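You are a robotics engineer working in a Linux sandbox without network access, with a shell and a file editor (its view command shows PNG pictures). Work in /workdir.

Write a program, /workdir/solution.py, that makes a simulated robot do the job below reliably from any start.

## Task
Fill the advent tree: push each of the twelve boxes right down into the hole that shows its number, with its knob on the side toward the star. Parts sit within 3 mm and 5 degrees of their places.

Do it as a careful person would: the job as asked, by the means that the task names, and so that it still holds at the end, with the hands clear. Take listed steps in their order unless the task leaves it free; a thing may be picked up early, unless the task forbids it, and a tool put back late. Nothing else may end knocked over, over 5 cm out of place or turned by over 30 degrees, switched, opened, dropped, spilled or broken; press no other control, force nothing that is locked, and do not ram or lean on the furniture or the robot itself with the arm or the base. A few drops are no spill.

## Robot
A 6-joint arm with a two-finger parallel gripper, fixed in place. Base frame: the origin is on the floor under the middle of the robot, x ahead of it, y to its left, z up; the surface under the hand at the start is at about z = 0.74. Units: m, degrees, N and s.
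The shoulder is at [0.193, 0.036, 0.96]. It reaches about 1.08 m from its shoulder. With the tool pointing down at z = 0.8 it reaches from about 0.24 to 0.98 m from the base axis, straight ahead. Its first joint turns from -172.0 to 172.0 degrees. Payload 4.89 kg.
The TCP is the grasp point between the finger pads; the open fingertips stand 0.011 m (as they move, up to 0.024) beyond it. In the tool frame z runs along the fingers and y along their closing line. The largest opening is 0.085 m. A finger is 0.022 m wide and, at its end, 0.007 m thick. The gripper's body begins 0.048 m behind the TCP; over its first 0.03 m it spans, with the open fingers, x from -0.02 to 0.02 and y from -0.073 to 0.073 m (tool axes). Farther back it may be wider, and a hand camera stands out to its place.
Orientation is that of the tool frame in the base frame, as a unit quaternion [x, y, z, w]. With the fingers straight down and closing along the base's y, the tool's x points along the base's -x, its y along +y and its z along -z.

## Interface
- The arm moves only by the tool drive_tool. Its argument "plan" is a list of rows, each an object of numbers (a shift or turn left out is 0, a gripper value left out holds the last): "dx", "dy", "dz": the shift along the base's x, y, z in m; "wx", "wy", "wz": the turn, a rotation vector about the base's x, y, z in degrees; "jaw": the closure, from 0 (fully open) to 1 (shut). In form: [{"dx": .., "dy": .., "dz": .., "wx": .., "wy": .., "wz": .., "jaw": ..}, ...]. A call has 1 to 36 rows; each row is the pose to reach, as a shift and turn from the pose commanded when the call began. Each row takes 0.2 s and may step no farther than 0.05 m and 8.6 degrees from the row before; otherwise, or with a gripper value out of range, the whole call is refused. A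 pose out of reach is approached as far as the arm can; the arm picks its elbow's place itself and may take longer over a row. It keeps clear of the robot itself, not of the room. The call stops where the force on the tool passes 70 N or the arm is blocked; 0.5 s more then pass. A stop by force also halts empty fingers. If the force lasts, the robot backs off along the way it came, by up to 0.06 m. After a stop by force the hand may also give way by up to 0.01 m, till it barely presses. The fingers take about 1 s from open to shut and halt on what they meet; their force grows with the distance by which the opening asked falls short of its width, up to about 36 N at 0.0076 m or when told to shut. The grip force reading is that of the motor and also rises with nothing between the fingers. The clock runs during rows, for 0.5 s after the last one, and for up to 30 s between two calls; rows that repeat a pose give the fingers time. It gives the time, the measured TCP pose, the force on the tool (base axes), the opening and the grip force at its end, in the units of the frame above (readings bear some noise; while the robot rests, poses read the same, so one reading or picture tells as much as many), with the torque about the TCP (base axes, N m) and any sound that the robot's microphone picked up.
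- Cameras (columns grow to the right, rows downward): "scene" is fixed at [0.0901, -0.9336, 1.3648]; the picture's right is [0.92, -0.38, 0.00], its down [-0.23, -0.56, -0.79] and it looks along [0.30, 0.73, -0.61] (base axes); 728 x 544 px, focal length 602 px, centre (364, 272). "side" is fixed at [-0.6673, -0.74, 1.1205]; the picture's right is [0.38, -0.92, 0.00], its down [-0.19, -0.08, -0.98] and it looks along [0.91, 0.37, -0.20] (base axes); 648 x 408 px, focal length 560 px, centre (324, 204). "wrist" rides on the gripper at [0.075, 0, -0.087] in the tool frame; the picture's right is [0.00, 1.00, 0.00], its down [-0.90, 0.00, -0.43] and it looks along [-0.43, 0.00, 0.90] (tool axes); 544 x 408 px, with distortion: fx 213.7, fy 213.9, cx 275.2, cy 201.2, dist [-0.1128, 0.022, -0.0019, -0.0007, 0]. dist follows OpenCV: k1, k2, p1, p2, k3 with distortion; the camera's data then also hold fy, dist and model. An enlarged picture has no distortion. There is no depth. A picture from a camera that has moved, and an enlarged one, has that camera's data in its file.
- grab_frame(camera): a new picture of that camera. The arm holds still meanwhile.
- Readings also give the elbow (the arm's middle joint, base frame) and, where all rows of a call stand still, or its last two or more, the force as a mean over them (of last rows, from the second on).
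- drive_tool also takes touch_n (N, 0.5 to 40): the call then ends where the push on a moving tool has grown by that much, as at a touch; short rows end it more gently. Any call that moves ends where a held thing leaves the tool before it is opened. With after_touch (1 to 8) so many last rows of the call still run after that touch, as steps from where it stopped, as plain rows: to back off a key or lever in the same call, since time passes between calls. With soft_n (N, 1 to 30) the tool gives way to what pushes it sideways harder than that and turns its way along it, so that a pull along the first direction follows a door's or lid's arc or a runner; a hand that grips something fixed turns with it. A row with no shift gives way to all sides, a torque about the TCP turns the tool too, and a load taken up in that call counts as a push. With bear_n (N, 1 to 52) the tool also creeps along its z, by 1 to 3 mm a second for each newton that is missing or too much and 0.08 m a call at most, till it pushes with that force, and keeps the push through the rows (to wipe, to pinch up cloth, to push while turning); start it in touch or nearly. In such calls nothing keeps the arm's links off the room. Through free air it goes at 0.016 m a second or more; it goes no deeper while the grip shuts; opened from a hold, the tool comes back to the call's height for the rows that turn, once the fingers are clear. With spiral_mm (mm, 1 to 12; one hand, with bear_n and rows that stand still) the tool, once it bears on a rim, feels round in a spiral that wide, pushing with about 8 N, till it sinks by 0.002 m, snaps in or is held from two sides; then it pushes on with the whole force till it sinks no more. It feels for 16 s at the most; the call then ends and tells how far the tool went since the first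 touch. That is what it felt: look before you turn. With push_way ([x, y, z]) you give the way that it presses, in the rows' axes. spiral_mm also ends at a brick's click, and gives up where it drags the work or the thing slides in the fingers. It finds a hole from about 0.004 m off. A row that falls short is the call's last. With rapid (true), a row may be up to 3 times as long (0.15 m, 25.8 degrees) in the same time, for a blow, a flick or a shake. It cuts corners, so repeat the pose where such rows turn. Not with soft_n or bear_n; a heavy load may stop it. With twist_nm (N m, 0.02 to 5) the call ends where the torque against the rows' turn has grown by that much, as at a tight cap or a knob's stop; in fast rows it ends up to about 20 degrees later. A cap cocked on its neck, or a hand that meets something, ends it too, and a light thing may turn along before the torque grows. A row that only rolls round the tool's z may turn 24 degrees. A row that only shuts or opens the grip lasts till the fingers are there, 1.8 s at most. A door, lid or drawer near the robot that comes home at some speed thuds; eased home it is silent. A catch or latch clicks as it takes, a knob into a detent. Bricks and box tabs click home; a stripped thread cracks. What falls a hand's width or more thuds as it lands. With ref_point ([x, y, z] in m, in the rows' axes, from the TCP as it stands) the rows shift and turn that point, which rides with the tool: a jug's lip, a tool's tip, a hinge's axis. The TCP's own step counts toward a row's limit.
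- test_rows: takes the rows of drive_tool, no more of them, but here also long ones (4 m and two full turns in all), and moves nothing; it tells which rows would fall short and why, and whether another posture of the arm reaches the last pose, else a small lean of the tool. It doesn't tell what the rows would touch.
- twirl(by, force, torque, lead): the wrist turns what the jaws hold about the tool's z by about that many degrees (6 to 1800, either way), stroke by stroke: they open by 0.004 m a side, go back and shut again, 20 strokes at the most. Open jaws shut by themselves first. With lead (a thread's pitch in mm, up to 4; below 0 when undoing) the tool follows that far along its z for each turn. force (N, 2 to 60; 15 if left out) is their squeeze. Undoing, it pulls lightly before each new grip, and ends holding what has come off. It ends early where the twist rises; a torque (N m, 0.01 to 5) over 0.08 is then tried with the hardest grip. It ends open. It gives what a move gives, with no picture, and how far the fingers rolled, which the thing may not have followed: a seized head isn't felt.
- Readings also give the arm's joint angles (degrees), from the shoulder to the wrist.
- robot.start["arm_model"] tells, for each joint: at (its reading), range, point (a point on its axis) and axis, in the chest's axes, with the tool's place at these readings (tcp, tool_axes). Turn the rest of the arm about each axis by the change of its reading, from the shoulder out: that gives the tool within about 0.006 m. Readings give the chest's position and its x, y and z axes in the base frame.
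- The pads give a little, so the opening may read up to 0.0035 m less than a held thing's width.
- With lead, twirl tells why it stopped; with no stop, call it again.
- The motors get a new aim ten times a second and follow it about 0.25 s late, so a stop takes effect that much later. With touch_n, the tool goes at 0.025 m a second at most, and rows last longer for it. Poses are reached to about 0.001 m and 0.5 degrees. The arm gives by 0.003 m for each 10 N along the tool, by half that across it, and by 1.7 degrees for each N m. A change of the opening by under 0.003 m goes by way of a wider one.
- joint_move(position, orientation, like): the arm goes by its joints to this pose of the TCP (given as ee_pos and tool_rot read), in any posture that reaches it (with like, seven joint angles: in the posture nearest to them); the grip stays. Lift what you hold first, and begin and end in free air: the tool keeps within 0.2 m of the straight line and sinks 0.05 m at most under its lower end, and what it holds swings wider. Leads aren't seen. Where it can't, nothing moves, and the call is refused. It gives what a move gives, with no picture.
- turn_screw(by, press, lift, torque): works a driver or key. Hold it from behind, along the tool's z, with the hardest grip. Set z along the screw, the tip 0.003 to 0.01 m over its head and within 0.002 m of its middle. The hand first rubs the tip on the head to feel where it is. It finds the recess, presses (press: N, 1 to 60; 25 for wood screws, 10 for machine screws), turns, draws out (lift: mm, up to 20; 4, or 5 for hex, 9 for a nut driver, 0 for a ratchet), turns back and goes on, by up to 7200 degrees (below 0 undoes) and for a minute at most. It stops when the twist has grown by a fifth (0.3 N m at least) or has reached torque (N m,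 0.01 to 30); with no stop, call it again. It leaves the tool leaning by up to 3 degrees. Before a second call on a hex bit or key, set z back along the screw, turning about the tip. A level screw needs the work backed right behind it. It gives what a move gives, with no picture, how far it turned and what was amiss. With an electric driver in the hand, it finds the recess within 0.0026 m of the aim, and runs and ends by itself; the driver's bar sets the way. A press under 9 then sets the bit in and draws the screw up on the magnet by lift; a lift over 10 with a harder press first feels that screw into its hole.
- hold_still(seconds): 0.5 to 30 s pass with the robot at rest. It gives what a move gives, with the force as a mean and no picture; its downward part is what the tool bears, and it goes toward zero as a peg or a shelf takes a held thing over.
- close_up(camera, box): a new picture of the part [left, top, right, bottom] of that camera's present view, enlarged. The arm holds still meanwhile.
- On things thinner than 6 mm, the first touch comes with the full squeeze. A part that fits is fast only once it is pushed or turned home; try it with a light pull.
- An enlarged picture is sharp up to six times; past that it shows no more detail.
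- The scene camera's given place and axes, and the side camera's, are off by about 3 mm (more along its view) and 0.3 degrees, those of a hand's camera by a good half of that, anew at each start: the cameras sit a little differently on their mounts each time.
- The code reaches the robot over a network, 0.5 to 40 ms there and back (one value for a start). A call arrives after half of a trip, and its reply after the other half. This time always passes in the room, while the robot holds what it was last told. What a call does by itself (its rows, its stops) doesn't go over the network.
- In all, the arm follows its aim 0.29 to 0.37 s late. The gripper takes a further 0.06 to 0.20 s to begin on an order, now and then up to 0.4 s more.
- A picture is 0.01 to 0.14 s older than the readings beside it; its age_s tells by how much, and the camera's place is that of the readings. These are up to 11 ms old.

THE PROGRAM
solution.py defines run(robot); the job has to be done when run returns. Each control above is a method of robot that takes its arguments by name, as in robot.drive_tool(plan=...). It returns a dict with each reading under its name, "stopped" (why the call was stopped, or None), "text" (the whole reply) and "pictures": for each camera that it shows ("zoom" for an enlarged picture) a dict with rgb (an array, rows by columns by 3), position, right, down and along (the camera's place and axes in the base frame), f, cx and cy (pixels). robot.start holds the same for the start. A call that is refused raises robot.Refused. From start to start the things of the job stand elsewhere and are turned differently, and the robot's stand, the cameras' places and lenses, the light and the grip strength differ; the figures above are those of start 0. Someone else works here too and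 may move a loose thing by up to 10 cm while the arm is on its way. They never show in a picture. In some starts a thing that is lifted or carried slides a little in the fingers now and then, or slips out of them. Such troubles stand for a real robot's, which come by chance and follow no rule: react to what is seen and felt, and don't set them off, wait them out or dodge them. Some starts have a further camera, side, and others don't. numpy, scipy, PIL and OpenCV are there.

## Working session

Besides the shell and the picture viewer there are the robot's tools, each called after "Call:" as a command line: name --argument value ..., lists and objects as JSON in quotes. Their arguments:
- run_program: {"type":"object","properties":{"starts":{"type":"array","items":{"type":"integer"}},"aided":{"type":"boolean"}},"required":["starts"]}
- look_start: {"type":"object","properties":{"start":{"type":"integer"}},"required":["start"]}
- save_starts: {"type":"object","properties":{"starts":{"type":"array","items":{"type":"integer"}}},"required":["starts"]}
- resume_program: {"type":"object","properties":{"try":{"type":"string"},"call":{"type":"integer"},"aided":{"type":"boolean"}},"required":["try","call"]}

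Start 0 reads:
t: 0.0
ee_pos: [0.3103, -0.4063, 0.9935]
tool_rot: [0.0, 1.0, 0.0, 0.0]
force: [0.3, -1.2, -0.5]
torque: [0.01, -0.02, 0.0]
finger_gap: 0.0851
grip_force: 0.1
joint angles: [-74.7, -0.6, 0.0, 113.0, 112.4, 90.0, -74.7]
elbow: [0.0676, 0.0042, 1.3833]
chest position: [-0.0001, 0.0001, 0.9598]
chest axes: [[1.0, 0.0, 0.0], [0.0, 1.0, 0.0], [0.0, 0.0, 1.0]]
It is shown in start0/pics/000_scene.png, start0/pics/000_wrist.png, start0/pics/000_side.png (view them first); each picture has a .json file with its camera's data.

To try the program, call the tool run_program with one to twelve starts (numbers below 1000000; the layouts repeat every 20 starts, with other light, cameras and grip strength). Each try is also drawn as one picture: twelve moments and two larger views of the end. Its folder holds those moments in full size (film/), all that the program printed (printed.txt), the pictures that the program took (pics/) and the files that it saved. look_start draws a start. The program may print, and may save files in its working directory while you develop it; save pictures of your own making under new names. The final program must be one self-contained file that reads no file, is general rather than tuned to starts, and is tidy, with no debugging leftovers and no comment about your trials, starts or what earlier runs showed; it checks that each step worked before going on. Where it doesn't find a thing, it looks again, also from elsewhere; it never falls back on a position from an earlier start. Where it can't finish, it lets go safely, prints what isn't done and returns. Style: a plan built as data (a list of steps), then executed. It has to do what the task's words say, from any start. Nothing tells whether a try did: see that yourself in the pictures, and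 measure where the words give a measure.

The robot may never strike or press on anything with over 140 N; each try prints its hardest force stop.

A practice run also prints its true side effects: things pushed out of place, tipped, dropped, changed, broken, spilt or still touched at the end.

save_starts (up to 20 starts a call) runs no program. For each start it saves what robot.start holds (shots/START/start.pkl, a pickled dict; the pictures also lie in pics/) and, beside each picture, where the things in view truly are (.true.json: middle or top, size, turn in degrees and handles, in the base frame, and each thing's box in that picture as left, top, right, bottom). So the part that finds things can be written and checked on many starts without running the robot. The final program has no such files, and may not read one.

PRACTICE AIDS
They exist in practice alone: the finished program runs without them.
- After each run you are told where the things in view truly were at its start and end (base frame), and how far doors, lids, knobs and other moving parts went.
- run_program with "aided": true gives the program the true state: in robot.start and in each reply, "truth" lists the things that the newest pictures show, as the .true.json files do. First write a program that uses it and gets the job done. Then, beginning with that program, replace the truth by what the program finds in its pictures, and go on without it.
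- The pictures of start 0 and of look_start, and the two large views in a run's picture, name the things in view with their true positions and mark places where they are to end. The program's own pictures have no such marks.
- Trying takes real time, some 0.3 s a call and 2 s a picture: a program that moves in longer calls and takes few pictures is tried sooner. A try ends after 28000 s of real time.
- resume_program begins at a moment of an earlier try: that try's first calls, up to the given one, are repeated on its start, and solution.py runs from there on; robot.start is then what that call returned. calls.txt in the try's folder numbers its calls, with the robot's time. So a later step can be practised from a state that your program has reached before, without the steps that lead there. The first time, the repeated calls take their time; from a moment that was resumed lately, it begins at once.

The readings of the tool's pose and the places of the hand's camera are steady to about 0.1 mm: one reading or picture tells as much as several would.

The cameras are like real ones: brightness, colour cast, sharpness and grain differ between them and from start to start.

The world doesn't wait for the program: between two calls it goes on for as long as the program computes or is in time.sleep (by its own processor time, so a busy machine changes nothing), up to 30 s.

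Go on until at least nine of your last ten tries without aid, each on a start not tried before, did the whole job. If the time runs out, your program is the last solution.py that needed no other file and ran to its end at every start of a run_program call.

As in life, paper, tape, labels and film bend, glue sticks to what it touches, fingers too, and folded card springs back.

```bash
cd /workdir; ls -laR . | head -50; cat start0/pics/*.json; nproc; free -g; python3 -c "import cv2, scipy, numpy, PIL; print(cv2.__version__, scipy.__version__, numpy.__version__, PIL.__version__)"; python3 --version
```

```text
.:
total 16
drwxr-xr-x  4 agent agent 4096 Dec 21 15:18 .
drwxr-xr-x 22 root  root  4096 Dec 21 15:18 ..
drwxr-xr-x  2 agent agent 4096 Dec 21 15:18 pics
drwxr-xr-x  3 agent agent 4096 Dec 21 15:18 start0

./pics:
total 8
drwxr-xr-x 2 agent agent 4096 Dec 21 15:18 .
drwxr-xr-x 4 agent agent 4096 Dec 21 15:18 ..

./start0:
total 12
drwxr-xr-x 3 agent agent 4096 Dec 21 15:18 .
drwxr-xr-x 4 agent agent 4096 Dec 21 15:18 ..
drwxr-xr-x 2 agent agent 4096 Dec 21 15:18 pics

./start0/pics:
total 1244
drwxr-xr-x 2 agent agent   4096 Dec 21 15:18 .
drwxr-xr-x 3 agent agent   4096 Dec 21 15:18 ..
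-rw-r--r-- 1 agent agent    198 Jan  1  1970 000_scene.json
-rw-r--r-- 1 agent agent 537249 Jan  1  1970 000_scene.png
-rw-r--r-- 1 agent agent    197 Jan  1  1970 000_side.json
-rw-r--r-- 1 agent agent 390077 Jan  1  1970 000_side.png
-rw-r--r-- 1 agent agent    273 Jan  1  1970 000_wrist.json
-rw-r--r-- 1 agent agent 317177 Jan  1  1970 000_wrist.png
{"position": [0.0901, -0.9336, 1.3648], "right": [0.9236, -0.3833, 0.0], "down": [-0.233, -0.5613, -0.7942], "along": [0.3044, 0.7335, -0.6077], "f": 602.1, "cx": 364.0, "cy": 272.0, "age_s": 0.104}{"position": [-0.6673, -0.74, 1.1205], "right": [0.3804, -0.9248, 0.0], "down": [-0.1878, -0.0772, -0.9792], "along": [0.9056, 0.3725, -0.203], "f": 560.5, "cx": 324.0, "cy": 204.0, "age_s": 0.119}{"position": [0.2349, -0.4066, 1.081], "right": [0.001, 1.0, 0.0014], "down": [0.9023, -0.0015, 0.4311], "along": [0.4311, 0.0007, -0.9023], "f": 213.7, "cx": 275.2, "cy": 201.2, "fy": 213.9, "dist": [-0.1128, 0.022, -0.0019, -0.0007, 0], "model": "radial", "age_s": 0.126}2
               total        used        free      shared  buff/cache   available
Mem:               3           0           3           0           0           3
Swap:              0           0           0
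4.12.0 1.16.1 2.3.5 12.3.0
Python 3.13.15
```

View /workdir/start0/pics/000_scene.png

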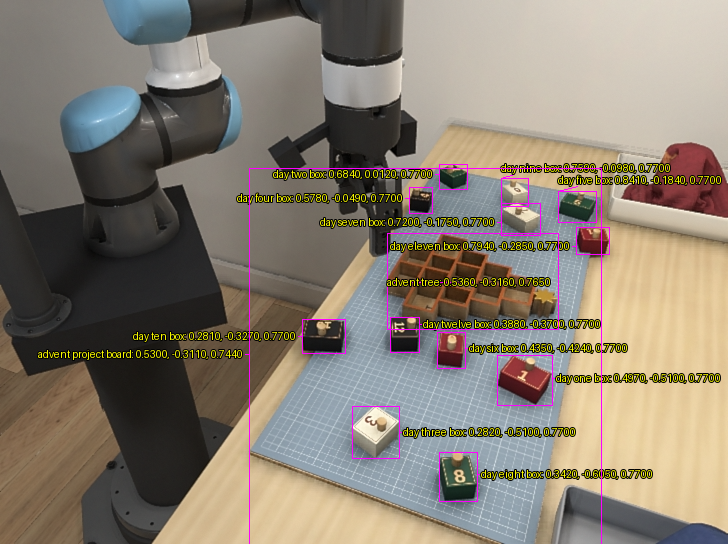

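View /workdir/start0/pics/000_wrist.png

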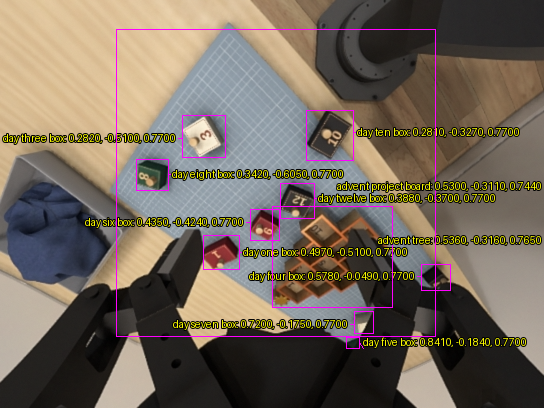

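View /workdir/start0/pics/000_side.png

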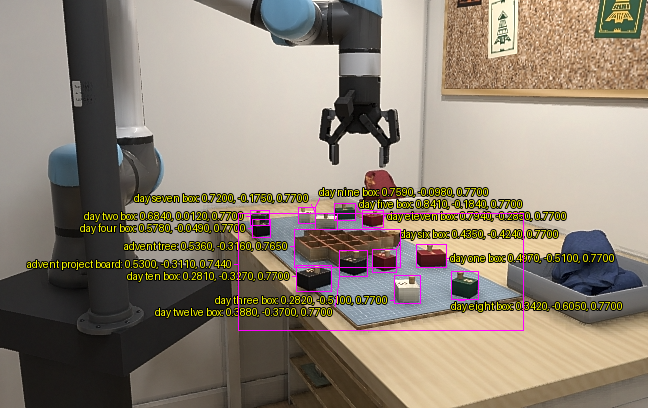

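Call:
save_starts --starts '[0,1,2,3,4,5,6,7,8,9]'

```text
shots/0: start.pkl, pics/000_scene.true.json, pics/000_wrist.true.json, pics/000_side.true.json
shots/1: start.pkl, pics/000_scene.true.json, pics/000_wrist.true.json, pics/000_side.true.json
shots/2: start.pkl, pics/000_scene.true.json, pics/000_wrist.true.json, pics/000_side.true.json
shots/3: start.pkl, pics/000_scene.true.json, pics/000_wrist.true.json, pics/000_side.true.json
shots/4: start.pkl, pics/000_scene.true.json, pics/000_wrist.true.json, pics/000_side.true.json
shots/5: start.pkl, pics/000_scene.true.json, pics/000_wrist.true.json, pics/000_side.true.json
shots/6: start.pkl, pics/000_scene.true.json, pics/000_wrist.true.json, pics/000_side.true.json
shots/7: start.pkl, pics/000_scene.true.json, pics/000_wrist.true.json, pics/000_side.true.json
shots/8: start.pkl, pics/000_scene.true.json, pics/000_wrist.true.json, pics/000_side.true.json
shots/9: start.pkl, pics/000_scene.true.json, pics/000_wrist.true.json, pics/000_side.true.json
```

```bash
cd /workdir; ls -la shots/0 shots/0/pics; cat shots/0/pics/000_scene.true.json; echo; python3 -c "
import pickle
d=pickle.load(open('shots/0/start.pkl','rb'))
for k,v in d.items():
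    if k=='pictures':
        for c,p in v.items(): print(c,{a:(b if a!='rgb' else b.shape) for a,b in p.items()})
    else: print(k,':',v)
"
```

```text
shots/0:
total 2604
drwxr-xr-x  3 agent agent    4096 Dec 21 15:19 .
drwxr-xr-x 12 agent agent    4096 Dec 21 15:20 ..
drwxr-xr-x  2 agent agent    4096 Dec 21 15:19 pics
-rw-r--r--  1 agent agent 2650257 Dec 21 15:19 start.pkl

shots/0/pics:
total 1220
drwxr-xr-x 2 agent agent   4096 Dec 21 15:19 .
drwxr-xr-x 3 agent agent   4096 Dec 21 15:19 ..
-rw-r--r-- 1 agent agent    198 Jan  1  1970 000_scene.json
-rw-r--r-- 1 agent agent 527850 Jan  1  1970 000_scene.png
-rw-r--r-- 1 agent agent   2468 Jan  1  1970 000_scene.true.json
-rw-r--r-- 1 agent agent    197 Jan  1  1970 000_side.json
-rw-r--r-- 1 agent agent 373184 Jan  1  1970 000_side.png
-rw-r--r-- 1 agent agent   2468 Jan  1  1970 000_side.true.json
-rw-r--r-- 1 agent agent    273 Jan  1  1970 000_wrist.json
-rw-r--r-- 1 agent agent 308379 Jan  1  1970 000_wrist.png
-rw-r--r-- 1 agent agent   2380 Jan  1  1970 000_wrist.true.json
{"time_s": 0.0, "things": [{"name": "day one box", "centre": [0.497, -0.51, 0.77], "size": [0.056, 0.038, 0.042], "yaw": -60.0, "tilt": 0, "foot_top_z": [0.749, 0.791], "box": [497, 355, 552, 405]}, {"name": "day two box", "centre": [0.684, 0.012, 0.77], "size": [0.044, 0.038, 0.042], "yaw": 102.0, "tilt": 0, "foot_top_z": [0.749, 0.791], "box": [439, 164, 467, 189]}, {"name": "day three box", "centre": [0.282, -0.51, 0.77], "size": [0.044, 0.038, 0.042], "yaw": -154.0, "tilt": 0, "foot_top_z": [0.749, 0.791], "box": [352, 406, 399, 458]}, {"name": "day four box", "centre": [0.578, -0.049, 0.77], "size": [0.034, 0.038, 0.042], "yaw": 51.0, "tilt": 0, "foot_top_z": [0.749, 0.791], "box": [409, 187, 432, 213]}, {"name": "day five box", "centre":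 [0.841, -0.184, 0.77], "size": [0.056, 0.038, 0.042], "yaw": -56.0, "tilt": 0, "foot_top_z": [0.749, 0.791], "box": [558, 191, 596, 222]}, {"name": "day six box", "centre": [0.435, -0.424, 0.77], "size": [0.034, 0.038, 0.042], "yaw": 147.0, "tilt": 0, "foot_top_z": [0.749, 0.791], "box": [437, 332, 465, 368]}, {"name": "day seven box", "centre": [0.72, -0.175, 0.77], "size": [0.056, 0.038, 0.042], "yaw": 104.0, "tilt": 0, "foot_top_z": [0.749, 0.791], "box": [501, 203, 540, 235]}, {"name": "day eight box", "centre": [0.342, -0.605, 0.77], "size": [0.034, 0.038, 0.042], "yaw": -18.0, "tilt": 0, "foot_top_z": [0.749, 0.791], "box": [439, 452, 477, 501]}, {"name": "day nine box", "centre": [0.759, -0.098, 0.77], "size": [0.034, 0.038, 0.042], "yaw": -1.0, "tilt": 0, "foot_top_z": [0.749, 0.791], "box": [501, 178, 528, 206]}, {"name": "day ten box", "centre": [0.281, -0.327, 0.77], "size": [0.056, 0.038, 0.042], "yaw": 152.0, "tilt": 0, "foot_top_z": [0.749, 0.791], "box": [302, 319, 345, 353]}, {"name": "day eleven box", "centre": [0.794, -0.285, 0.77], "size": [0.044, 0.038, 0.042], "yaw": 151.0, "tilt": 0, "foot_top_z": [0.749, 0.791], "box": [576, 227, 609, 254]}, {"name": "day twelve box", "centre": [0.388, -0.37, 0.77], "size": [0.044, 0.038, 0.042], "yaw": -113.0, "tilt": 0, "foot_top_z": [0.749, 0.791], "box": [390, 317, 419, 352]}, {"name": "advent tree", "centre": [0.536, -0.316, 0.765], "size": [0.204, 0.254, 0.032], "yaw": -135.0, "tilt": 0, "foot_top_z": [0.749, 0.781], "box": [387, 233, 558, 329]}, {"name": "advent project board", "centre": [0.53, -0.311, 0.744], "size": [0.78, 0.34, 0.009], "yaw": -135.0, "tilt": 0, "foot_top_z": [0.74, 0.749], "box": [249, 168, 601, 544]}]}
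stopped : None
text : t: 0.0
ee_pos: [0.3103, -0.4063, 0.9935]
tool_rot: [0.0, 1.0, 0.0, 0.0]
force: [0.3, -1.2, -0.5]
torque: [0.01, -0.02, 0.0]
finger_gap: 0.0851
grip_force: 0.1
joint angles: [-74.7, -0.6, 0.0, 113.0, 112.4, 90.0, -74.7]
elbow: [0.0676, 0.0042, 1.3833]
chest position: [-0.0001, 0.0001, 0.9598]
chest axes: [[1.0, 0.0, 0.0], [0.0, 1.0, 0.0], [0.0, 0.0, 1.0]]
t : 0.0
ee_pos : [0.3103, -0.4063, 0.9935]
tool_rot : [0.0, 1.0, 0.0, 0.0]
force : [0.3, -1.2, -0.5]
torque : [0.01, -0.02, 0.0]
finger_gap : 0.0851
grip_force : 0.1
joint angles : [-74.7, -0.6, 0.0, 113.0, 112.4, 90.0, -74.7]
elbow : [0.0676, 0.0042, 1.3833]
chest position : [-0.0001, 0.0001, 0.9598]
chest axes : [[1.0, 0.0, 0.0], [0.0, 1.0, 0.0], [0.0, 0.0, 1.0]]
scene {'position': array([ 0.0901, -0.9336,  1.3648]), 'right': array([ 0.9236, -0.3833,  0.    ]), 'down': array([-0.233 , -0.5613, -0.7942]), 'along': array([ 0.3044,  0.7335, -0.6077]), 'f': 602.1, 'cx': 364.0, 'cy': 272.0, 'age_s': 0.104, 'rgb': (544, 728, 3)}
wrist {'position': array([ 0.2349, -0.4066,  1.081 ]), 'right': array([0.001 , 1.    , 0.0014]), 'down': array([ 0.9023, -0.0015,  0.4311]), 'along': array([ 4.311e-01,  7.000e-04, -9.023e-01]), 'f': 213.7, 'cx': 275.2, 'cy': 201.2, 'fy': 213.9, 'dist': array([-0.1128,  0.022 , -0.0019, -0.0007,  0.    ]), 'model': 'radial', 'age_s': 0.126, 'rgb': (408, 544, 3)}
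side {'position': array([-0.6673, -0.74  ,  1.1205]), 'right': array([ 0.3804, -0.9248,  0.    ]), 'down': array([-0.1878, -0.0772, -0.9792]), 'along': array([ 0.9056,  0.3725, -0.203 ]), 'f': 560.5, 'cx': 324.0, 'cy': 204.0, 'age_s': 0.119, 'rgb': (408, 648, 3)}
arm_model : {'at': [-74.68, -0.6, 0.0, 113.02, 112.42, 90.0, -74.68], 'range': [[-170.0, 170.0], [-95.0, 112.0], [0.0, 0.0], [2.0, 164.0], [-66.0, 273.0], [-170.0, 170.0], [-175.0, 175.0]], 'point': [[0.06, 0.0, 0.0], [0.1931, 0.0365, 0.0], [0.1931, 0.0365, 0.0], [0.0656, 0.0061, 0.425], [0.1613, -0.3434, 0.2755], [0.2838, -0.3098, 0.2755], [0.3102, -0.4063, 0.1755]], 'axis': [[0.0, 0.0, 1.0], [0.9645, 0.2642, 0.0], [0.0, 0.0, 0.0], [0.9645, 0.2642, 0.0], [-0.9645, -0.2642, 0.0], [-0.2642, 0.9645, 0.0], [0.0, 0.0, -1.0]], 'slides': [False, False, False, False, False, False, False], 'tcp': [0.3103, -0.4063, 0.0334], 'tool_axes': [[-1.0, 0.0, 0.0], [0.0, 1.0, 0.0], [0.0, 0.0, -1.0]]}
```

```bash
cd /workdir; python3 -c "
import pickle, json, numpy as np, cv2
ims=[]
for s in range(10):
    d=pickle.load(open(f'shots/{s}/start.pkl','rb'))
    print(s, d['ee_pos'], d['tool_rot'], d['joint angles'], d['chest position'], d['arm_model']['point'][1], list(d['pictures']))
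    for c,p in d['pictures'].items(): print('   ',c,p['position'],p['along'],p['f'],p['rgb'].shape, p.get('dist'))
    t=json.load(open(f'shots/{s}/pics/000_scene.true.json'))
    for th in t['things']: print('      ',th['name'],th['centre'],th['size'],th['yaw'],th['foot_top_z'])
    ims.append(cv2.resize(d['pictures']['scene']['rgb'],(640,480))[:,:,::-1])
cv2.imwrite('m1.png',np.vstack([np.hstack(ims[0:3]),np.hstack(ims[3:6]),np.hstack(ims[6:9])]))
"
```

```text
0 [0.3103, -0.4063, 0.9935] [0.0, 1.0, 0.0, 0.0] [-74.7, -0.6, 0.0, 113.0, 112.4, 90.0, -74.7] [-0.0001, 0.0001, 0.9598] [0.1931, 0.0365, 0.0] ['scene', 'wrist', 'side']
    scene [ 0.0901 -0.9336  1.3648] [ 0.3044  0.7335 -0.6077] 602.1 (544, 728, 3) None
    wrist [ 0.2349 -0.4066  1.081 ] [ 4.311e-01  7.000e-04 -9.023e-01] 213.7 (408, 544, 3) [-0.1128  0.022  -0.0019 -0.0007  0.    ]
    side [-0.6673 -0.74    1.1205] [ 0.9056  0.3725 -0.203 ] 560.5 (408, 648, 3) None
       day one box [0.497, -0.51, 0.77] [0.056, 0.038, 0.042] -60.0 [0.749, 0.791]
       day two box [0.684, 0.012, 0.77] [0.044, 0.038, 0.042] 102.0 [0.749, 0.791]
       day three box [0.282, -0.51, 0.77] [0.044, 0.038, 0.042] -154.0 [0.749, 0.791]
       day four box [0.578, -0.049, 0.77] [0.034, 0.038, 0.042] 51.0 [0.749, 0.791]
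       day five box [0.841, -0.184, 0.77] [0.056, 0.038, 0.042] -56.0 [0.749, 0.791]
       day six box [0.435, -0.424, 0.77] [0.034, 0.038, 0.042] 147.0 [0.749, 0.791]
       day seven box [0.72, -0.175, 0.77] [0.056, 0.038, 0.042] 104.0 [0.749, 0.791]
       day eight box [0.342, -0.605, 0.77] [0.034, 0.038, 0.042] -18.0 [0.749, 0.791]
       day nine box [0.759, -0.098, 0.77] [0.034, 0.038, 0.042] -1.0 [0.749, 0.791]
       day ten box [0.281, -0.327, 0.77] [0.056, 0.038, 0.042] 152.0 [0.749, 0.791]
       day eleven box [0.794, -0.285, 0.77] [0.044, 0.038, 0.042] 151.0 [0.749, 0.791]
       day twelve box [0.388, -0.37, 0.77] [0.044, 0.038, 0.042] -113.0 [0.749, 0.791]
       advent tree [0.536, -0.316, 0.765] [0.204, 0.254, 0.032] -135.0 [0.749, 0.781]
       advent project board [0.53, -0.311, 0.744] [0.78, 0.34, 0.009] -135.0 [0.74, 0.749]
1 [0.5354, -0.2745, 0.9931] [0.0, 1.0, 0.0, 0.0] [-44.1, 9.2, 0.0, 102.4, 111.6, 90.0, -44.1] [-0.0001, 0.0, 0.9603] [0.1561, 0.0991, 0.0] ['scene', 'wrist', 'side']
    scene [-0.3034 -0.555   1.4129] [ 0.7701  0.2113 -0.6019] 689.1 (544, 728, 3) None
    wrist [ 0.4612 -0.2743  1.0804] [ 0.4297  0.0012 -0.903 ] 213.7 (408, 544, 3) [-0.1128  0.022  -0.0019 -0.0007  0.    ]
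    side [ 0.0777 -1.0985  1.0937] [ 0.2812  0.9193 -0.2755] 525.8 (408, 648, 3) None
       day one box [0.455, -0.6, 0.77] [0.056, 0.038, 0.042] 5.0 [0.749, 0.791]
       day two box [0.648, -0.023, 0.77] [0.044, 0.038, 0.042] -124.0 [0.749, 0.791]
       day three box [0.297, -0.544, 0.77] [0.044, 0.038, 0.042] -43.0 [0.749, 0.791]
       day four box [0.659, -0.14, 0.77] [0.034, 0.038, 0.042] 77.0 [0.749, 0.791]
       day five box [0.829, -0.201, 0.77] [0.056, 0.038, 0.042] -90.0 [0.749, 0.791]
       day six box [0.402, -0.489, 0.77] [0.034, 0.038, 0.042] 114.0 [0.749, 0.791]
       day seven box [0.677, -0.25, 0.77] [0.056, 0.038, 0.042] -13.0 [0.749, 0.791]
       day eight box [0.366, -0.676, 0.77] [0.034, 0.038, 0.042] 139.0 [0.749, 0.791]
       day nine box [0.776, -0.13, 0.77] [0.034, 0.038, 0.042] -121.0 [0.749, 0.791]
       day ten box [0.165, -0.419, 0.767] [0.056, 0.038, 0.042] -117.0 [0.739, 0.795]
       day eleven box [0.743, -0.354, 0.767] [0.044, 0.038, 0.042] -46.0 [0.739, 0.795]
       day twelve box [0.284, -0.373, 0.77] [0.044, 0.038, 0.042] 95.0 [0.749, 0.791]
       advent tree [0.5, -0.352, 0.765] [0.204, 0.254, 0.032] -135.0 [0.749, 0.781]
       advent project board [0.495, -0.346, 0.744] [0.78, 0.34, 0.009] -135.0 [0.74, 0.749]
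2 [0.2499, -0.4609, 1.0598] [0.0, 1.0, 0.0, 0.0] [-83.2, -0.4, 0.0, 102.7, 102.3, 90.0, -83.2] [0.0001, -0.0, 0.9597] [0.197, 0.0163, 0.0] ['scene', 'wrist', 'side']
    scene [ 1.0758 -0.3833  1.6086] [-0.5974  0.0029 -0.802 ] 607.9 (544, 728, 3) None
    wrist [ 0.1753 -0.4604  1.1473] [ 0.4295 -0.0016 -0.9031] 213.7 (408, 544, 3) [-0.1128  0.022  -0.0019 -0.0007  0.    ]
    side [ 0.2297 -1.217   1.141 ] [ 0.1844  0.9332 -0.3085] 560.5 (408, 648, 3) None
       day one box [0.516, -0.581, 0.77] [0.056, 0.038, 0.042] 15.0 [0.749, 0.791]
       day two box [0.658, -0.097, 0.77] [0.044, 0.038, 0.042] 2.0 [0.749, 0.791]
       day three box [0.351, -0.674, 0.77] [0.044, 0.038, 0.042] 47.0 [0.749, 0.791]
       day four box [0.641, -0.247, 0.77] [0.034, 0.038, 0.042] -154.0 [0.749, 0.791]
       day five box [0.82, -0.345, 0.77] [0.056, 0.038, 0.042] -38.0 [0.749, 0.791]
       day six box [0.445, -0.623, 0.77] [0.034, 0.038, 0.042] -71.0 [0.749, 0.791]
       day seven box [0.699, -0.279, 0.77] [0.056, 0.038, 0.042] 56.0 [0.749, 0.791]
       day eight box [0.495, -0.711, 0.77] [0.034, 0.038, 0.042] 126.0 [0.749, 0.791]
       day nine box [0.747, -0.191, 0.77] [0.034, 0.038, 0.042] -98.0 [0.749, 0.791]
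       day ten box [0.262, -0.621, 0.77] [0.056, 0.038, 0.042] 65.0 [0.749, 0.791]
       day eleven box [0.787, -0.416, 0.77] [0.044, 0.038, 0.042] 21.0 [0.749, 0.791]
       day twelve box [0.315, -0.46, 0.77] [0.044, 0.038, 0.042] 58.0 [0.749, 0.791]
       advent tree [0.571, -0.422, 0.765] [0.204, 0.254, 0.032] -135.0 [0.749, 0.781]
       advent project board [0.566, -0.417, 0.744] [0.78, 0.34, 0.009] -135.0 [0.74, 0.749]
3 [0.4321, -0.1414, 1.0699] [0.0, 1.0, 0.0, 0.0] [-40.4, -15.4, 0.0, 113.9, 98.5, 90.0, -40.4] [0.0001, -0.0, 0.9599] [0.1495, 0.105, 0.0] ['scene', 'wrist', 'side']
    scene [-0.2865 -0.8128  1.8429] [ 0.5403  0.3604 -0.7604] 747.3 (544, 728, 3) None
    wrist [ 0.3568 -0.1409  1.1573] [ 4.306e-01 -5.000e-04 -9.026e-01] 213.7 (408, 544, 3) [-0.1128  0.022  -0.0019 -0.0007  0.    ]
    side [ 0.2932 -1.1799  1.1328] [ 0.0732  0.9404 -0.332 ] 505.1 (408, 648, 3) None
       day one box [0.447, -0.588, 0.77] [0.056, 0.038, 0.042] -133.0 [0.749, 0.791]
       day two box [0.663, -0.081, 0.77] [0.044, 0.038, 0.042] -114.0 [0.749, 0.791]
       day three box [0.33, -0.528, 0.77] [0.044, 0.038, 0.042] -131.0 [0.749, 0.791]
       day four box [0.478, -0.175, 0.766] [0.034, 0.038, 0.042] 154.0 [0.739, 0.794]
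       day five box [0.825, -0.199, 0.77] [0.056, 0.038, 0.042] 150.0 [0.749, 0.791]
       day six box [0.419, -0.467, 0.77] [0.034, 0.038, 0.042] -92.0 [0.749, 0.791]
       day seven box [0.613, -0.247, 0.77] [0.056, 0.038, 0.042] -134.0 [0.749, 0.791]
       day eight box [0.413, -0.704, 0.77] [0.034, 0.038, 0.042] -164.0 [0.749, 0.791]
       day nine box [0.682, -0.188, 0.77] [0.034, 0.038, 0.042] -2.0 [0.749, 0.791]
       day ten box [0.188, -0.47, 0.768] [0.056, 0.038, 0.042] 166.0 [0.739, 0.797]
       day eleven box [0.713, -0.362, 0.77] [0.044, 0.038, 0.042] 42.0 [0.749, 0.791]
       day twelve box [0.304, -0.38, 0.77] [0.044, 0.038, 0.042] -141.0 [0.749, 0.791]
       advent tree [0.536, -0.387, 0.765] [0.204, 0.254, 0.032] -135.0 [0.749, 0.781]
       advent project board [0.53, -0.382, 0.744] [0.78, 0.34, 0.009] -135.0 [0.74, 0.749]
4 [0.6116, -0.0733, 1.0078] [0.0, 1.0, 0.0, 0.0] [-21.5, 9.5, 0.0, 99.8, 109.3, 90.0, -21.5] [0.0, 0.0001, 0.9601] [0.1106, 0.1284, 0.0] ['scene', 'wrist', 'side']
    scene [ 0.0236 -0.8673  1.4617] [ 0.3191  0.6347 -0.7038] 603.7 (544, 728, 3) None
    wrist [ 0.5363 -0.0728  1.0954] [ 4.299e-01  8.000e-04 -9.029e-01] 213.7 (408, 544, 3) [-0.1128  0.022  -0.0019 -0.0007  0.    ]
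    side [-0.4125 -0.5109  1.2067] [ 0.9077  0.2254 -0.3539] 560.5 (408, 648, 3) None
       day one box [0.425, -0.552, 0.77] [0.056, 0.038, 0.042] 141.0 [0.749, 0.791]
       day two box [0.629, -0.04, 0.77] [0.044, 0.038, 0.042] 164.0 [0.749, 0.791]
       day three box [0.25, -0.547, 0.77] [0.044, 0.038, 0.042] -151.0 [0.749, 0.791]
       day four box [0.472, -0.146, 0.77] [0.034, 0.038, 0.042] 60.0 [0.749, 0.791]
       day five box [0.742, -0.254, 0.77] [0.056, 0.038, 0.042] 43.0 [0.749, 0.791]
       day six box [0.358, -0.42, 0.77] [0.034, 0.038, 0.042] 25.0 [0.749, 0.791]
       day seven box [0.648, -0.233, 0.77] [0.056, 0.038, 0.042] -25.0 [0.749, 0.791]
       day eight box [0.318, -0.622, 0.77] [0.034, 0.038, 0.042] 88.0 [0.749, 0.791]
       day nine box [0.672, -0.15, 0.77] [0.034, 0.038, 0.042] 130.0 [0.749, 0.791]
       day ten box [0.238, -0.45, 0.77] [0.056, 0.038, 0.042] 41.0 [0.749, 0.791]
       day eleven box [0.68, -0.315, 0.77] [0.044, 0.038, 0.042] -138.0 [0.749, 0.791]
       day twelve box [0.215, -0.36, 0.765] [0.044, 0.038, 0.042] -131.0 [0.74, 0.791]
       advent tree [0.5, -0.352, 0.765] [0.204, 0.254, 0.032] -135.0 [0.749, 0.781]
       advent project board [0.495, -0.346, 0.744] [0.78, 0.34, 0.009] -135.0 [0.74, 0.749]
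5 [0.3608, -0.4835, 1.0541] [0.0, 1.0, 0.0, 0.0] [-71.7, 9.5, 0.0, 92.7, 102.2, 90.0, -71.7] [0.0001, 0.0, 0.9599] [0.191, 0.0433, 0.0] ['scene', 'wrist', 'side']
    scene [-0.137  -0.6716  1.3611] [ 0.635   0.5237 -0.568 ] 710.9 (544, 728, 3) None
    wrist [ 0.2857 -0.4841  1.142 ] [ 4.317e-01 -2.000e-04 -9.021e-01] 213.7 (408, 544, 3) [-0.1128  0.022  -0.0019 -0.0007  0.    ]
    side [ 0.3349 -1.0289  1.0983] [ 0.0361  0.9619 -0.2709] 544.3 (408, 648, 3) None
       day one box [0.481, -0.431, 0.77] [0.056, 0.038, 0.042] 49.0 [0.749, 0.791]
       day two box [0.641, 0.091, 0.77] [0.044, 0.038, 0.042] 165.0 [0.749, 0.791]
       day three box [0.308, -0.453, 0.77] [0.044, 0.038, 0.042] 132.0 [0.749, 0.791]
       day four box [0.479, -0.055, 0.77] [0.034, 0.038, 0.042] -58.0 [0.749, 0.791]
       day five box [0.817, -0.029, 0.77] [0.056, 0.038, 0.042] 98.0 [0.749, 0.791]
       day six box [0.397, -0.323, 0.77] [0.034, 0.038, 0.042] -51.0 [0.749, 0.791]
       day seven box [0.589, -0.091, 0.77] [0.056, 0.038, 0.042] 126.0 [0.749, 0.791]
       day eight box [0.486, -0.515, 0.77] [0.034, 0.038, 0.042] -170.0 [0.749, 0.791]
       day nine box [0.708, -0.046, 0.77] [0.034, 0.038, 0.042] -177.0 [0.749, 0.791]
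       day ten box [0.262, -0.368, 0.77] [0.056, 0.038, 0.042] -132.0 [0.749, 0.791]
       day eleven box [0.66, -0.153, 0.77] [0.044, 0.038, 0.042] 70.0 [0.749, 0.791]
       day twelve box [0.296, -0.299, 0.77] [0.044, 0.038, 0.042] -81.0 [0.749, 0.791]Traceback (most recent call last):
  File "<string>", line 9, in <module>
    for th in t['things']: print('      ',th['name'],th['centre'],th['size'],th['yaw'],th['foot_top_z'])
                                                                  ~~^^^^^^^^
KeyError: 'size'
```

View /workdir/m1.png

```text
The path /workdir/m1.png does not exist. Please provide a valid path.
```

```bash
cd /workdir; python3 -c "
import pickle, json, numpy as np, cv2
ims=[]
for s in range(10):
    d=pickle.load(open(f'shots/{s}/start.pkl','rb'))
    t=json.load(open(f'shots/{s}/pics/000_scene.true.json'))
    if s>=5:
      print(s, d['ee_pos'], d['tool_rot'], d['joint angles'], d['chest position'], list(d['pictures']))
      for th in t['things']: 
        if 'box' not in th['name'] or 'size' not in th or th['tilt']>0 or th['centre'][2]!=0.77: print('      ',th)
    ims.append(cv2.resize(d['pictures']['scene']['rgb'],(640,480))[:,:,::-1])
cv2.imwrite('m1.png',np.vstack([np.hstack(ims[1:4]),np.hstack(ims[4:7]),np.hstack(ims[7:10])]))
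"
```

```text
5 [0.3608, -0.4835, 1.0541] [0.0, 1.0, 0.0, 0.0] [-71.7, 9.5, 0.0, 92.7, 102.2, 90.0, -71.7] [0.0001, 0.0, 0.9599] ['scene', 'wrist', 'side']
       {'name': 'blue t-shirt', 'centre': [0.459, -0.755, 0.778], 'corners': [[0.367, -0.693, 0.745], [0.377, -0.807, 0.746], [0.562, -0.795, 0.752], [0.525, -0.696, 0.768]], 'top_z': 0.857}
       {'name': 'grey shirt tray', 'centre': [0.453, -0.757, 0.765], 'size': [0.2, 0.25, 0.05], 'yaw': -135.0, 'tilt': 0, 'foot_top_z': [0.74, 0.79], 'box': [654, 453, 728, 544]}
       {'name': 'advent tree', 'centre': [0.536, -0.246, 0.765], 'size': [0.204, 0.254, 0.032], 'yaw': -135.0, 'tilt': 0, 'foot_top_z': [0.749, 0.781], 'box': [341, 252, 524, 361]}
       {'name': 'advent project board', 'centre': [0.53, -0.24, 0.744], 'size': [0.78, 0.34, 0.009], 'yaw': -135.0, 'tilt': 0, 'foot_top_z': [0.74, 0.749], 'box': [301, 177, 666, 544]}
6 [0.566, 0.0363, 1.0549] [0.0, 1.0, 0.0, 0.0] [-11.2, 1.0, 0.0, 102.0, 102.9, 90.0, -11.2] [0.0, -0.0, 0.9601] ['scene', 'wrist', 'side']
       {'name': 'advent tree', 'centre': [0.652, 0.155, 0.765], 'size': [0.204, 0.254, 0.032], 'yaw': -90.0, 'tilt': 0, 'foot_top_z': [0.749, 0.781], 'box': [403, 241, 585, 344]}
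       {'name': 'advent project board', 'centre': [0.645, 0.155, 0.744], 'size': [0.78, 0.34, 0.009], 'yaw': -90.0, 'tilt': 0, 'foot_top_z': [0.74, 0.749], 'box': [271, 170, 621, 544]}
7 [0.341, -0.5381, 1.0303] [0.0, 1.0, 0.0, 0.0] [-75.2, 15.3, 0.0, 89.1, 104.4, 90.0, -75.2] [-0.0001, 0.0, 0.9598] ['scene', 'wrist', 'side']
       {'name': 'advent tree', 'centre': [0.536, -0.529, 0.765], 'size': [0.204, 0.254, 0.032], 'yaw': -135.0, 'tilt': 0, 'foot_top_z': [0.749, 0.781], 'box': [252, 250, 395, 375]}
       {'name': 'advent project board', 'centre': [0.53, -0.523, 0.744], 'size': [0.78, 0.34, 0.009], 'yaw': -135.0, 'tilt': 0, 'foot_top_z': [0.74, 0.749], 'box': [25, 156, 547, 544]}
8 [0.5587, 0.0453, 0.9967] [0.0, 1.0, 0.0, 0.0] [-10.3, 2.5, 0.0, 109.3, 111.8, 90.0, -10.3] [-0.0001, 0.0, 0.9598] ['scene', 'wrist', 'side']
9 [0.3241, -0.4437, 1.0064] [0.0, 1.0, 0.0, 0.0] [-74.3, 4.1, 0.0, 106.1, 110.2, 90.0, -74.3] [0.0, 0.0001, 0.9602] ['scene', 'wrist', 'side']
       {'name': 'day one box', 'centre': [0.505, -0.591, 0.768], 'size': [0.056, 0.038, 0.042], 'yaw': -113.0, 'tilt': 18, 'foot_top_z': [0.739, 0.797], 'box': [328, 444, 377, 493]}
       {'name': 'day two box', 'centre': [0.526, -0.055, 0.767], 'size': [0.044, 0.038, 0.042], 'yaw': -22.0, 'tilt': 15, 'foot_top_z': [0.739, 0.794], 'box': [477, 204, 509, 235]}
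       {'name': 'advent tree', 'centre': [0.5, -0.352, 0.765], 'size': [0.204, 0.254, 0.032], 'yaw': -135.0, 'tilt': 0, 'foot_top_z': [0.749, 0.781], 'box': [341, 263, 466, 409]}
       {'name': 'advent project board', 'centre': [0.495, -0.346, 0.744], 'size': [0.78, 0.34, 0.009], 'yaw': -135.0, 'tilt': 0, 'foot_top_z': [0.74, 0.749], 'box': [161, 208, 679, 520]}
```

View /workdir/m1.png

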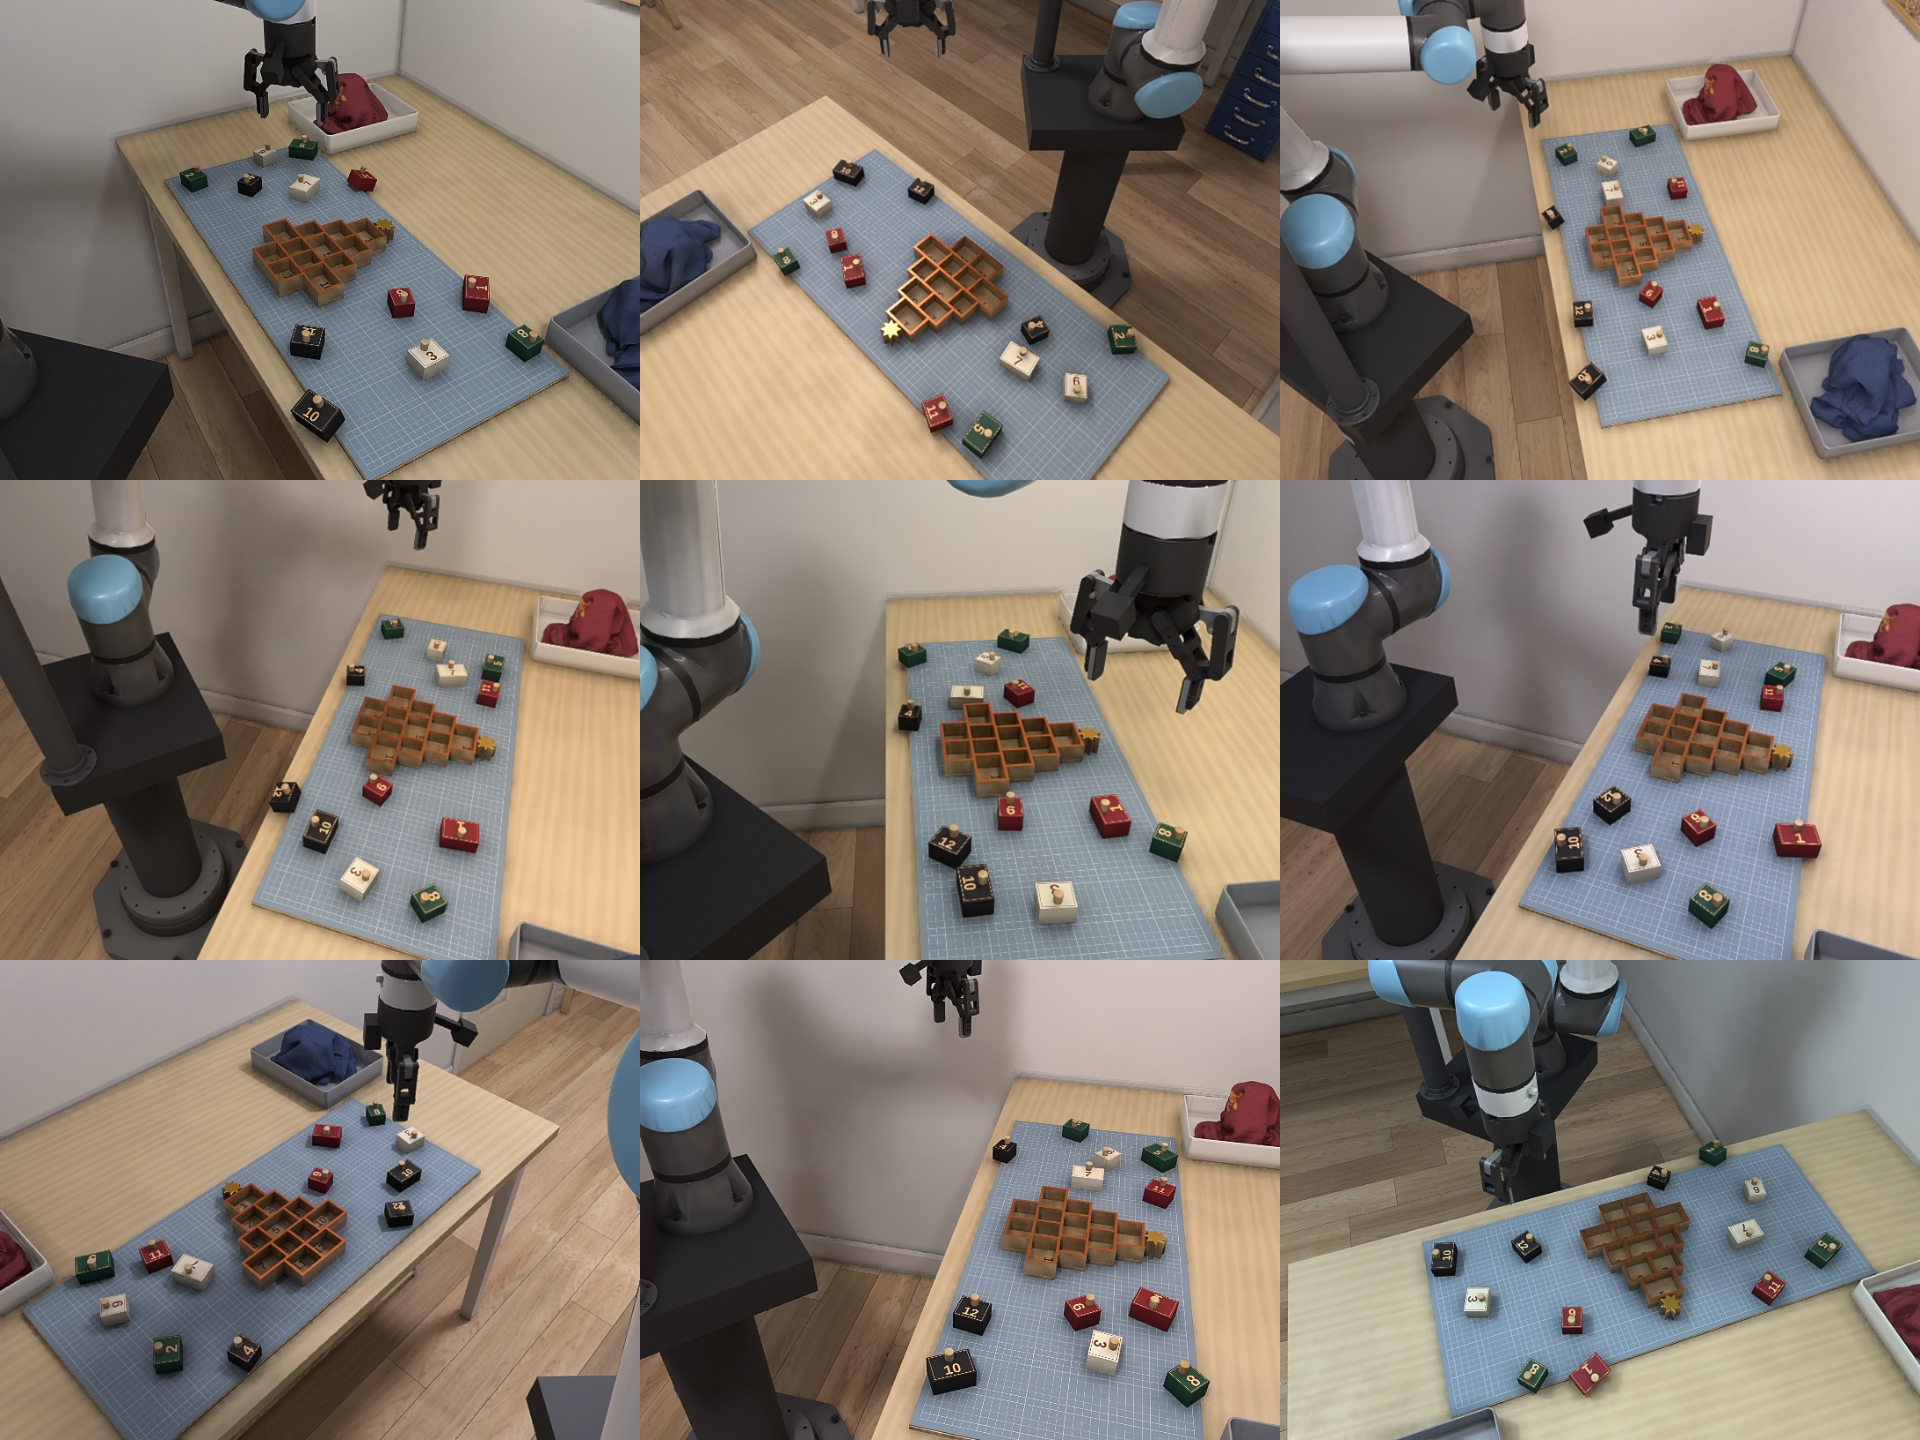

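```bash
mkdir -p /workdir/dev; cd /workdir; cat > solution.py <<'EOF'
import numpy as np, pickle, time
from scipy.spatial.transform import Rotation as Rot

def down(yaw, tilt=0.0):
    return Rot.from_euler('z', yaw, degrees=True) * Rot.from_quat([0,1,0,0]) * Rot.from_euler('y', tilt, degrees=True)

class Arm:
    def __init__(s, robot):
        s.r = robot; s.last = robot.start
        s.p = np.array(robot.start['ee_pos']); s.R = Rot.from_quat(robot.start['tool_rot'])
    def go(s, p, R, jaw=None, **kw):
        p = np.array(p, float)
        d = p - s.p; w = np.degrees((R * s.R.inv()).as_rotvec())
        n = int(max(1, np.ceil(np.linalg.norm(d)/0.04), np.ceil(np.linalg.norm(w)/8)))
        rows = []
        for i in range(1, n+1):
            a = i/n
            r = dict(zip(('dx','dy','dz','wx','wy','wz'), map(float, np.r_[d*a, w*a])))
            if jaw is not None: r['jaw'] = jaw
            rows.append(r)
        t0=time.time()
        s.last = s.r.drive_tool(plan=rows, **kw)
        s.p, s.R = p, R
        print('GO', p, time.time()-t0, list(s.last.keys()), list(s.last['pictures']), '\n', s.last['text'][:600])
        return s.last

def run(robot):
    a = Arm(robot)
    T = {t['name']: t for t in robot.start['truth']}
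    log = []
    tr = T['advent tree']
    c = np.array(tr['centre'])
    yaw = tr['yaw'] + 90
    R = down(yaw, 25.5)
    cam = np.array([0.075,0,-0.087])
    p = c + [0,0,0.25] - R.apply(cam)
    a.go(p, R)
    r = robot.grab_frame(camera='wrist'); log.append(r)
    print(r['text'][:500])
    for box in ([136,100,408,304],[204,150,340,252],[245,171,305,231]):
        t0=time.time()
        r = robot.close_up(camera='wrist', box=box); log.append(r)
        print(time.time()-t0, r['text'][:500], {k:(v if k!='rgb' else v.shape) for k,v in r['pictures']['zoom'].items()})
    for n in ['one','three','twelve','eight']:
        b = T['day %s box' % n]
        c = np.array(b['centre'])
        R = down(yaw, 0)
        p = c + [0,0,0.08]
        a.go(a.p*[1,1,0]+[0,0,0.9], R)
        a.go(p, R)
        r = robot.grab_frame(camera='wrist'); log.append(r)
        r = robot.close_up(camera='wrist', box=[204,150,340,252]); log.append(r)
    a.go(a.p+[0,0,0.05], R, jaw=1.0)
    r = robot.grab_frame(camera='wrist'); log.append(r)
    r = robot.close_up(camera='scene', box=[380,220,570,340]); log.append(r)
    pickle.dump(log, open('log.pkl','wb'))
EOF
```

```text
(no output)
```

Call:
run_program --starts '[0]' --aided true

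```text
start 0: the program ran to its end; ended at 16 s after 24 calls; force stops 0; side effects: none; picture: runs/002_start0/film.png
truly, at the start (base frame, m): day one box middle [0.497, -0.51, 0.77], turned -60.0 degrees; day two box middle [0.684, 0.012, 0.77], turned 102.0 degrees; day three box middle [0.282, -0.51, 0.77], turned -154.0 degrees; day four box middle [0.578, -0.049, 0.77], turned 51.0 degrees; day five box middle [0.841, -0.184, 0.77], turned -56.0 degrees; day six box middle [0.435, -0.424, 0.77], turned 147.0 degrees; day seven box middle [0.72, -0.175, 0.77], turned 104.0 degrees; day eight box middle [0.342, -0.605, 0.77], turned -18.0 degrees; day nine box middle [0.759, -0.098, 0.77], turned -1.0 degrees; day ten box middle [0.281, -0.327, 0.77], turned 152.0 degrees; day eleven box middle [0.794, -0.285, 0.77], turned 151.0 degrees; day twelve box middle [0.388, -0.37, 0.77], turned -113.0 degrees; advent tree middle [0.536, -0.316, 0.765], turned -135.0 degrees; advent project board middle [0.53, -0.311, 0.744], turned -135.0 degrees
truly, at the end (base frame, m): day one box middle [0.497, -0.51, 0.77], turned -60.0 degrees; day two box middle [0.684, 0.012, 0.77], turned 102.0 degrees; day three box middle [0.282, -0.51, 0.77], turned -154.0 degrees; day four box middle [0.578, -0.049, 0.77], turned 51.0 degrees; day five box middle [0.841, -0.184, 0.77], turned -56.0 degrees; day six box middle [0.435, -0.424, 0.77], turned 147.0 degrees; day seven box middle [0.72, -0.175, 0.77], turned 104.0 degrees; day eight box middle [0.342, -0.605, 0.77], turned -18.0 degrees; day nine box middle [0.759, -0.098, 0.77], turned -1.0 degrees; day ten box middle [0.281, -0.327, 0.77], turned 152.0 degrees; day eleven box middle [0.794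, -0.285, 0.77], turned 151.0 degrees; day twelve box middle [0.388, -0.37, 0.77], turned -113.0 degrees; blue t-shirt middle [0.459, -0.826, 0.778]; grey shirt tray middle [0.453, -0.827, 0.765], turned -135.0 degrees; advent tree middle [0.536, -0.316, 0.765], turned -135.0 degrees; advent project board middle [0.53, -0.311, 0.744], turned -135.0 degrees
884, -0.3689, 0.8498]
tool_rot: [0.383, 0.924, -0.001, 0.0]
force: [-0.6, -0.4, -0.5]
torque: [0.02, 0.03, -0.02]
finger_gap: 0.0851
grip_force: 0.1
joint angles: [-64.0, 13.9, 0.0, 121.9, 135.9, 90.1, -19.1]
elbow: [0.1124, -0.0888, 1.3755]
joints allow a turn about the tool's z of: [190.0, -150.0]
chest position: [-0.0001, 0.0001, 0.9598]
chest axes: [[1.0, 0.0001, 0.0], [-0.0001, 1.0, 0.0], [0.0, 0.0, 1.0]]
GO [ 0.388 -0.37   0.9  ] 0.7473657131195068 ['stopped', 'text', 't', 'ee_pos', 'tool_rot', 'force', 'torque', 'finger_gap', 'grip_force', 'joint angles', 'elbow', "joints allow a turn about the tool's z of", 'chest position', 'chest axes', 'truth', 'pictures'] [] 
 t: 12.5
ee_pos: [0.3873, -0.3694, 0.899]
tool_rot: [0.383, 0.924, -0.001, 0.001]
force: [-0.6, -1.1, 0.8]
torque: [-0.01, 0.03, 0.02]
finger_gap: 0.0851
grip_force: 0.0
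joint angles: [-64.2, 8.7, 0.0, 119.0, 127.7, 90.0, -19.2]
elbow: [0.0941, -0.0545, 1.3826]
joints allow a turn about the tool's z of: [190.0, -150.0]
chest position: [-0.0001, 0.0001, 0.9598]
chest axes: [[1.0, 0.0, 0.0], [0.0, 1.0, 0.0], [0.0, 0.0, 1.0]]
GO [ 0.342 -0.605  0.85 ] 1.2594945430755615 ['stopped', 'text', 't', 'ee_pos', 'tool_rot', 'force', 'torque', 'finger_gap', 'grip_force', 'joint angles', 'elbow', "joints allow a turn about the tool's z of", 'chest position', 'chest axes', 'truth', 'pictures'] [] 
 t: 14.5
ee_pos: [0.3404, -0.6056, 0.8484]
tool_rot: [0.383, 0.924, 0.001, 0.0]
force: [0.3, -0.1, -0.6]
torque: [-0.02, -0.02, 0.01]
finger_gap: 0.0851
grip_force: 0.0
joint angles: [-76.7, 33.2, 0.0, 91.7, 124.9, 90.0, -31.8]
elbow: [0.12, -0.228, 1.315]
joints allow a turn about the tool's z of: [200.0, -140.0]
chest position: [-0.0001, 0.0, 0.9598]
chest axes: [[1.0, -0.0001, 0.0], [0.0001, 1.0, 0.0001], [0.0, -0.0001, 1.0]]
GO [ 0.342 -0.605  0.9  ] 1.2452030181884766 ['stopped', 'text', 't', 'ee_pos', 'tool_rot', 'force', 'torque', 'finger_gap', 'grip_force', 'joint angles', 'elbow', "joints allow a turn about the tool's z of", 'chest position', 'chest axes', 'truth', 'pictures'] [] 
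 t: 16.3
ee_pos: [0.3407, -0.6066, 0.8987]
tool_rot: [0.383, 0.924, -0.001, 0.001]
force: [0.0, 0.8, 0.5]
torque: [-0.03, -0.01, 0.03]
finger_gap: 0.0001
grip_force: 29.0
joint angles: [-76.7, 29.7, 0.0, 89.2, 119.1, 90.0, -31.8]
elbow: [0.1154, -0.2001, 1.3288]
joints allow a turn about the tool's z of: [200.0, -140.0]
chest position: [-0.0001, 0.0001, 0.9598]
chest axes: [[1.0, 0.0, 0.0], [0.0, 1.0, 0.0], [0.0, 0.0, 1.0]]
```

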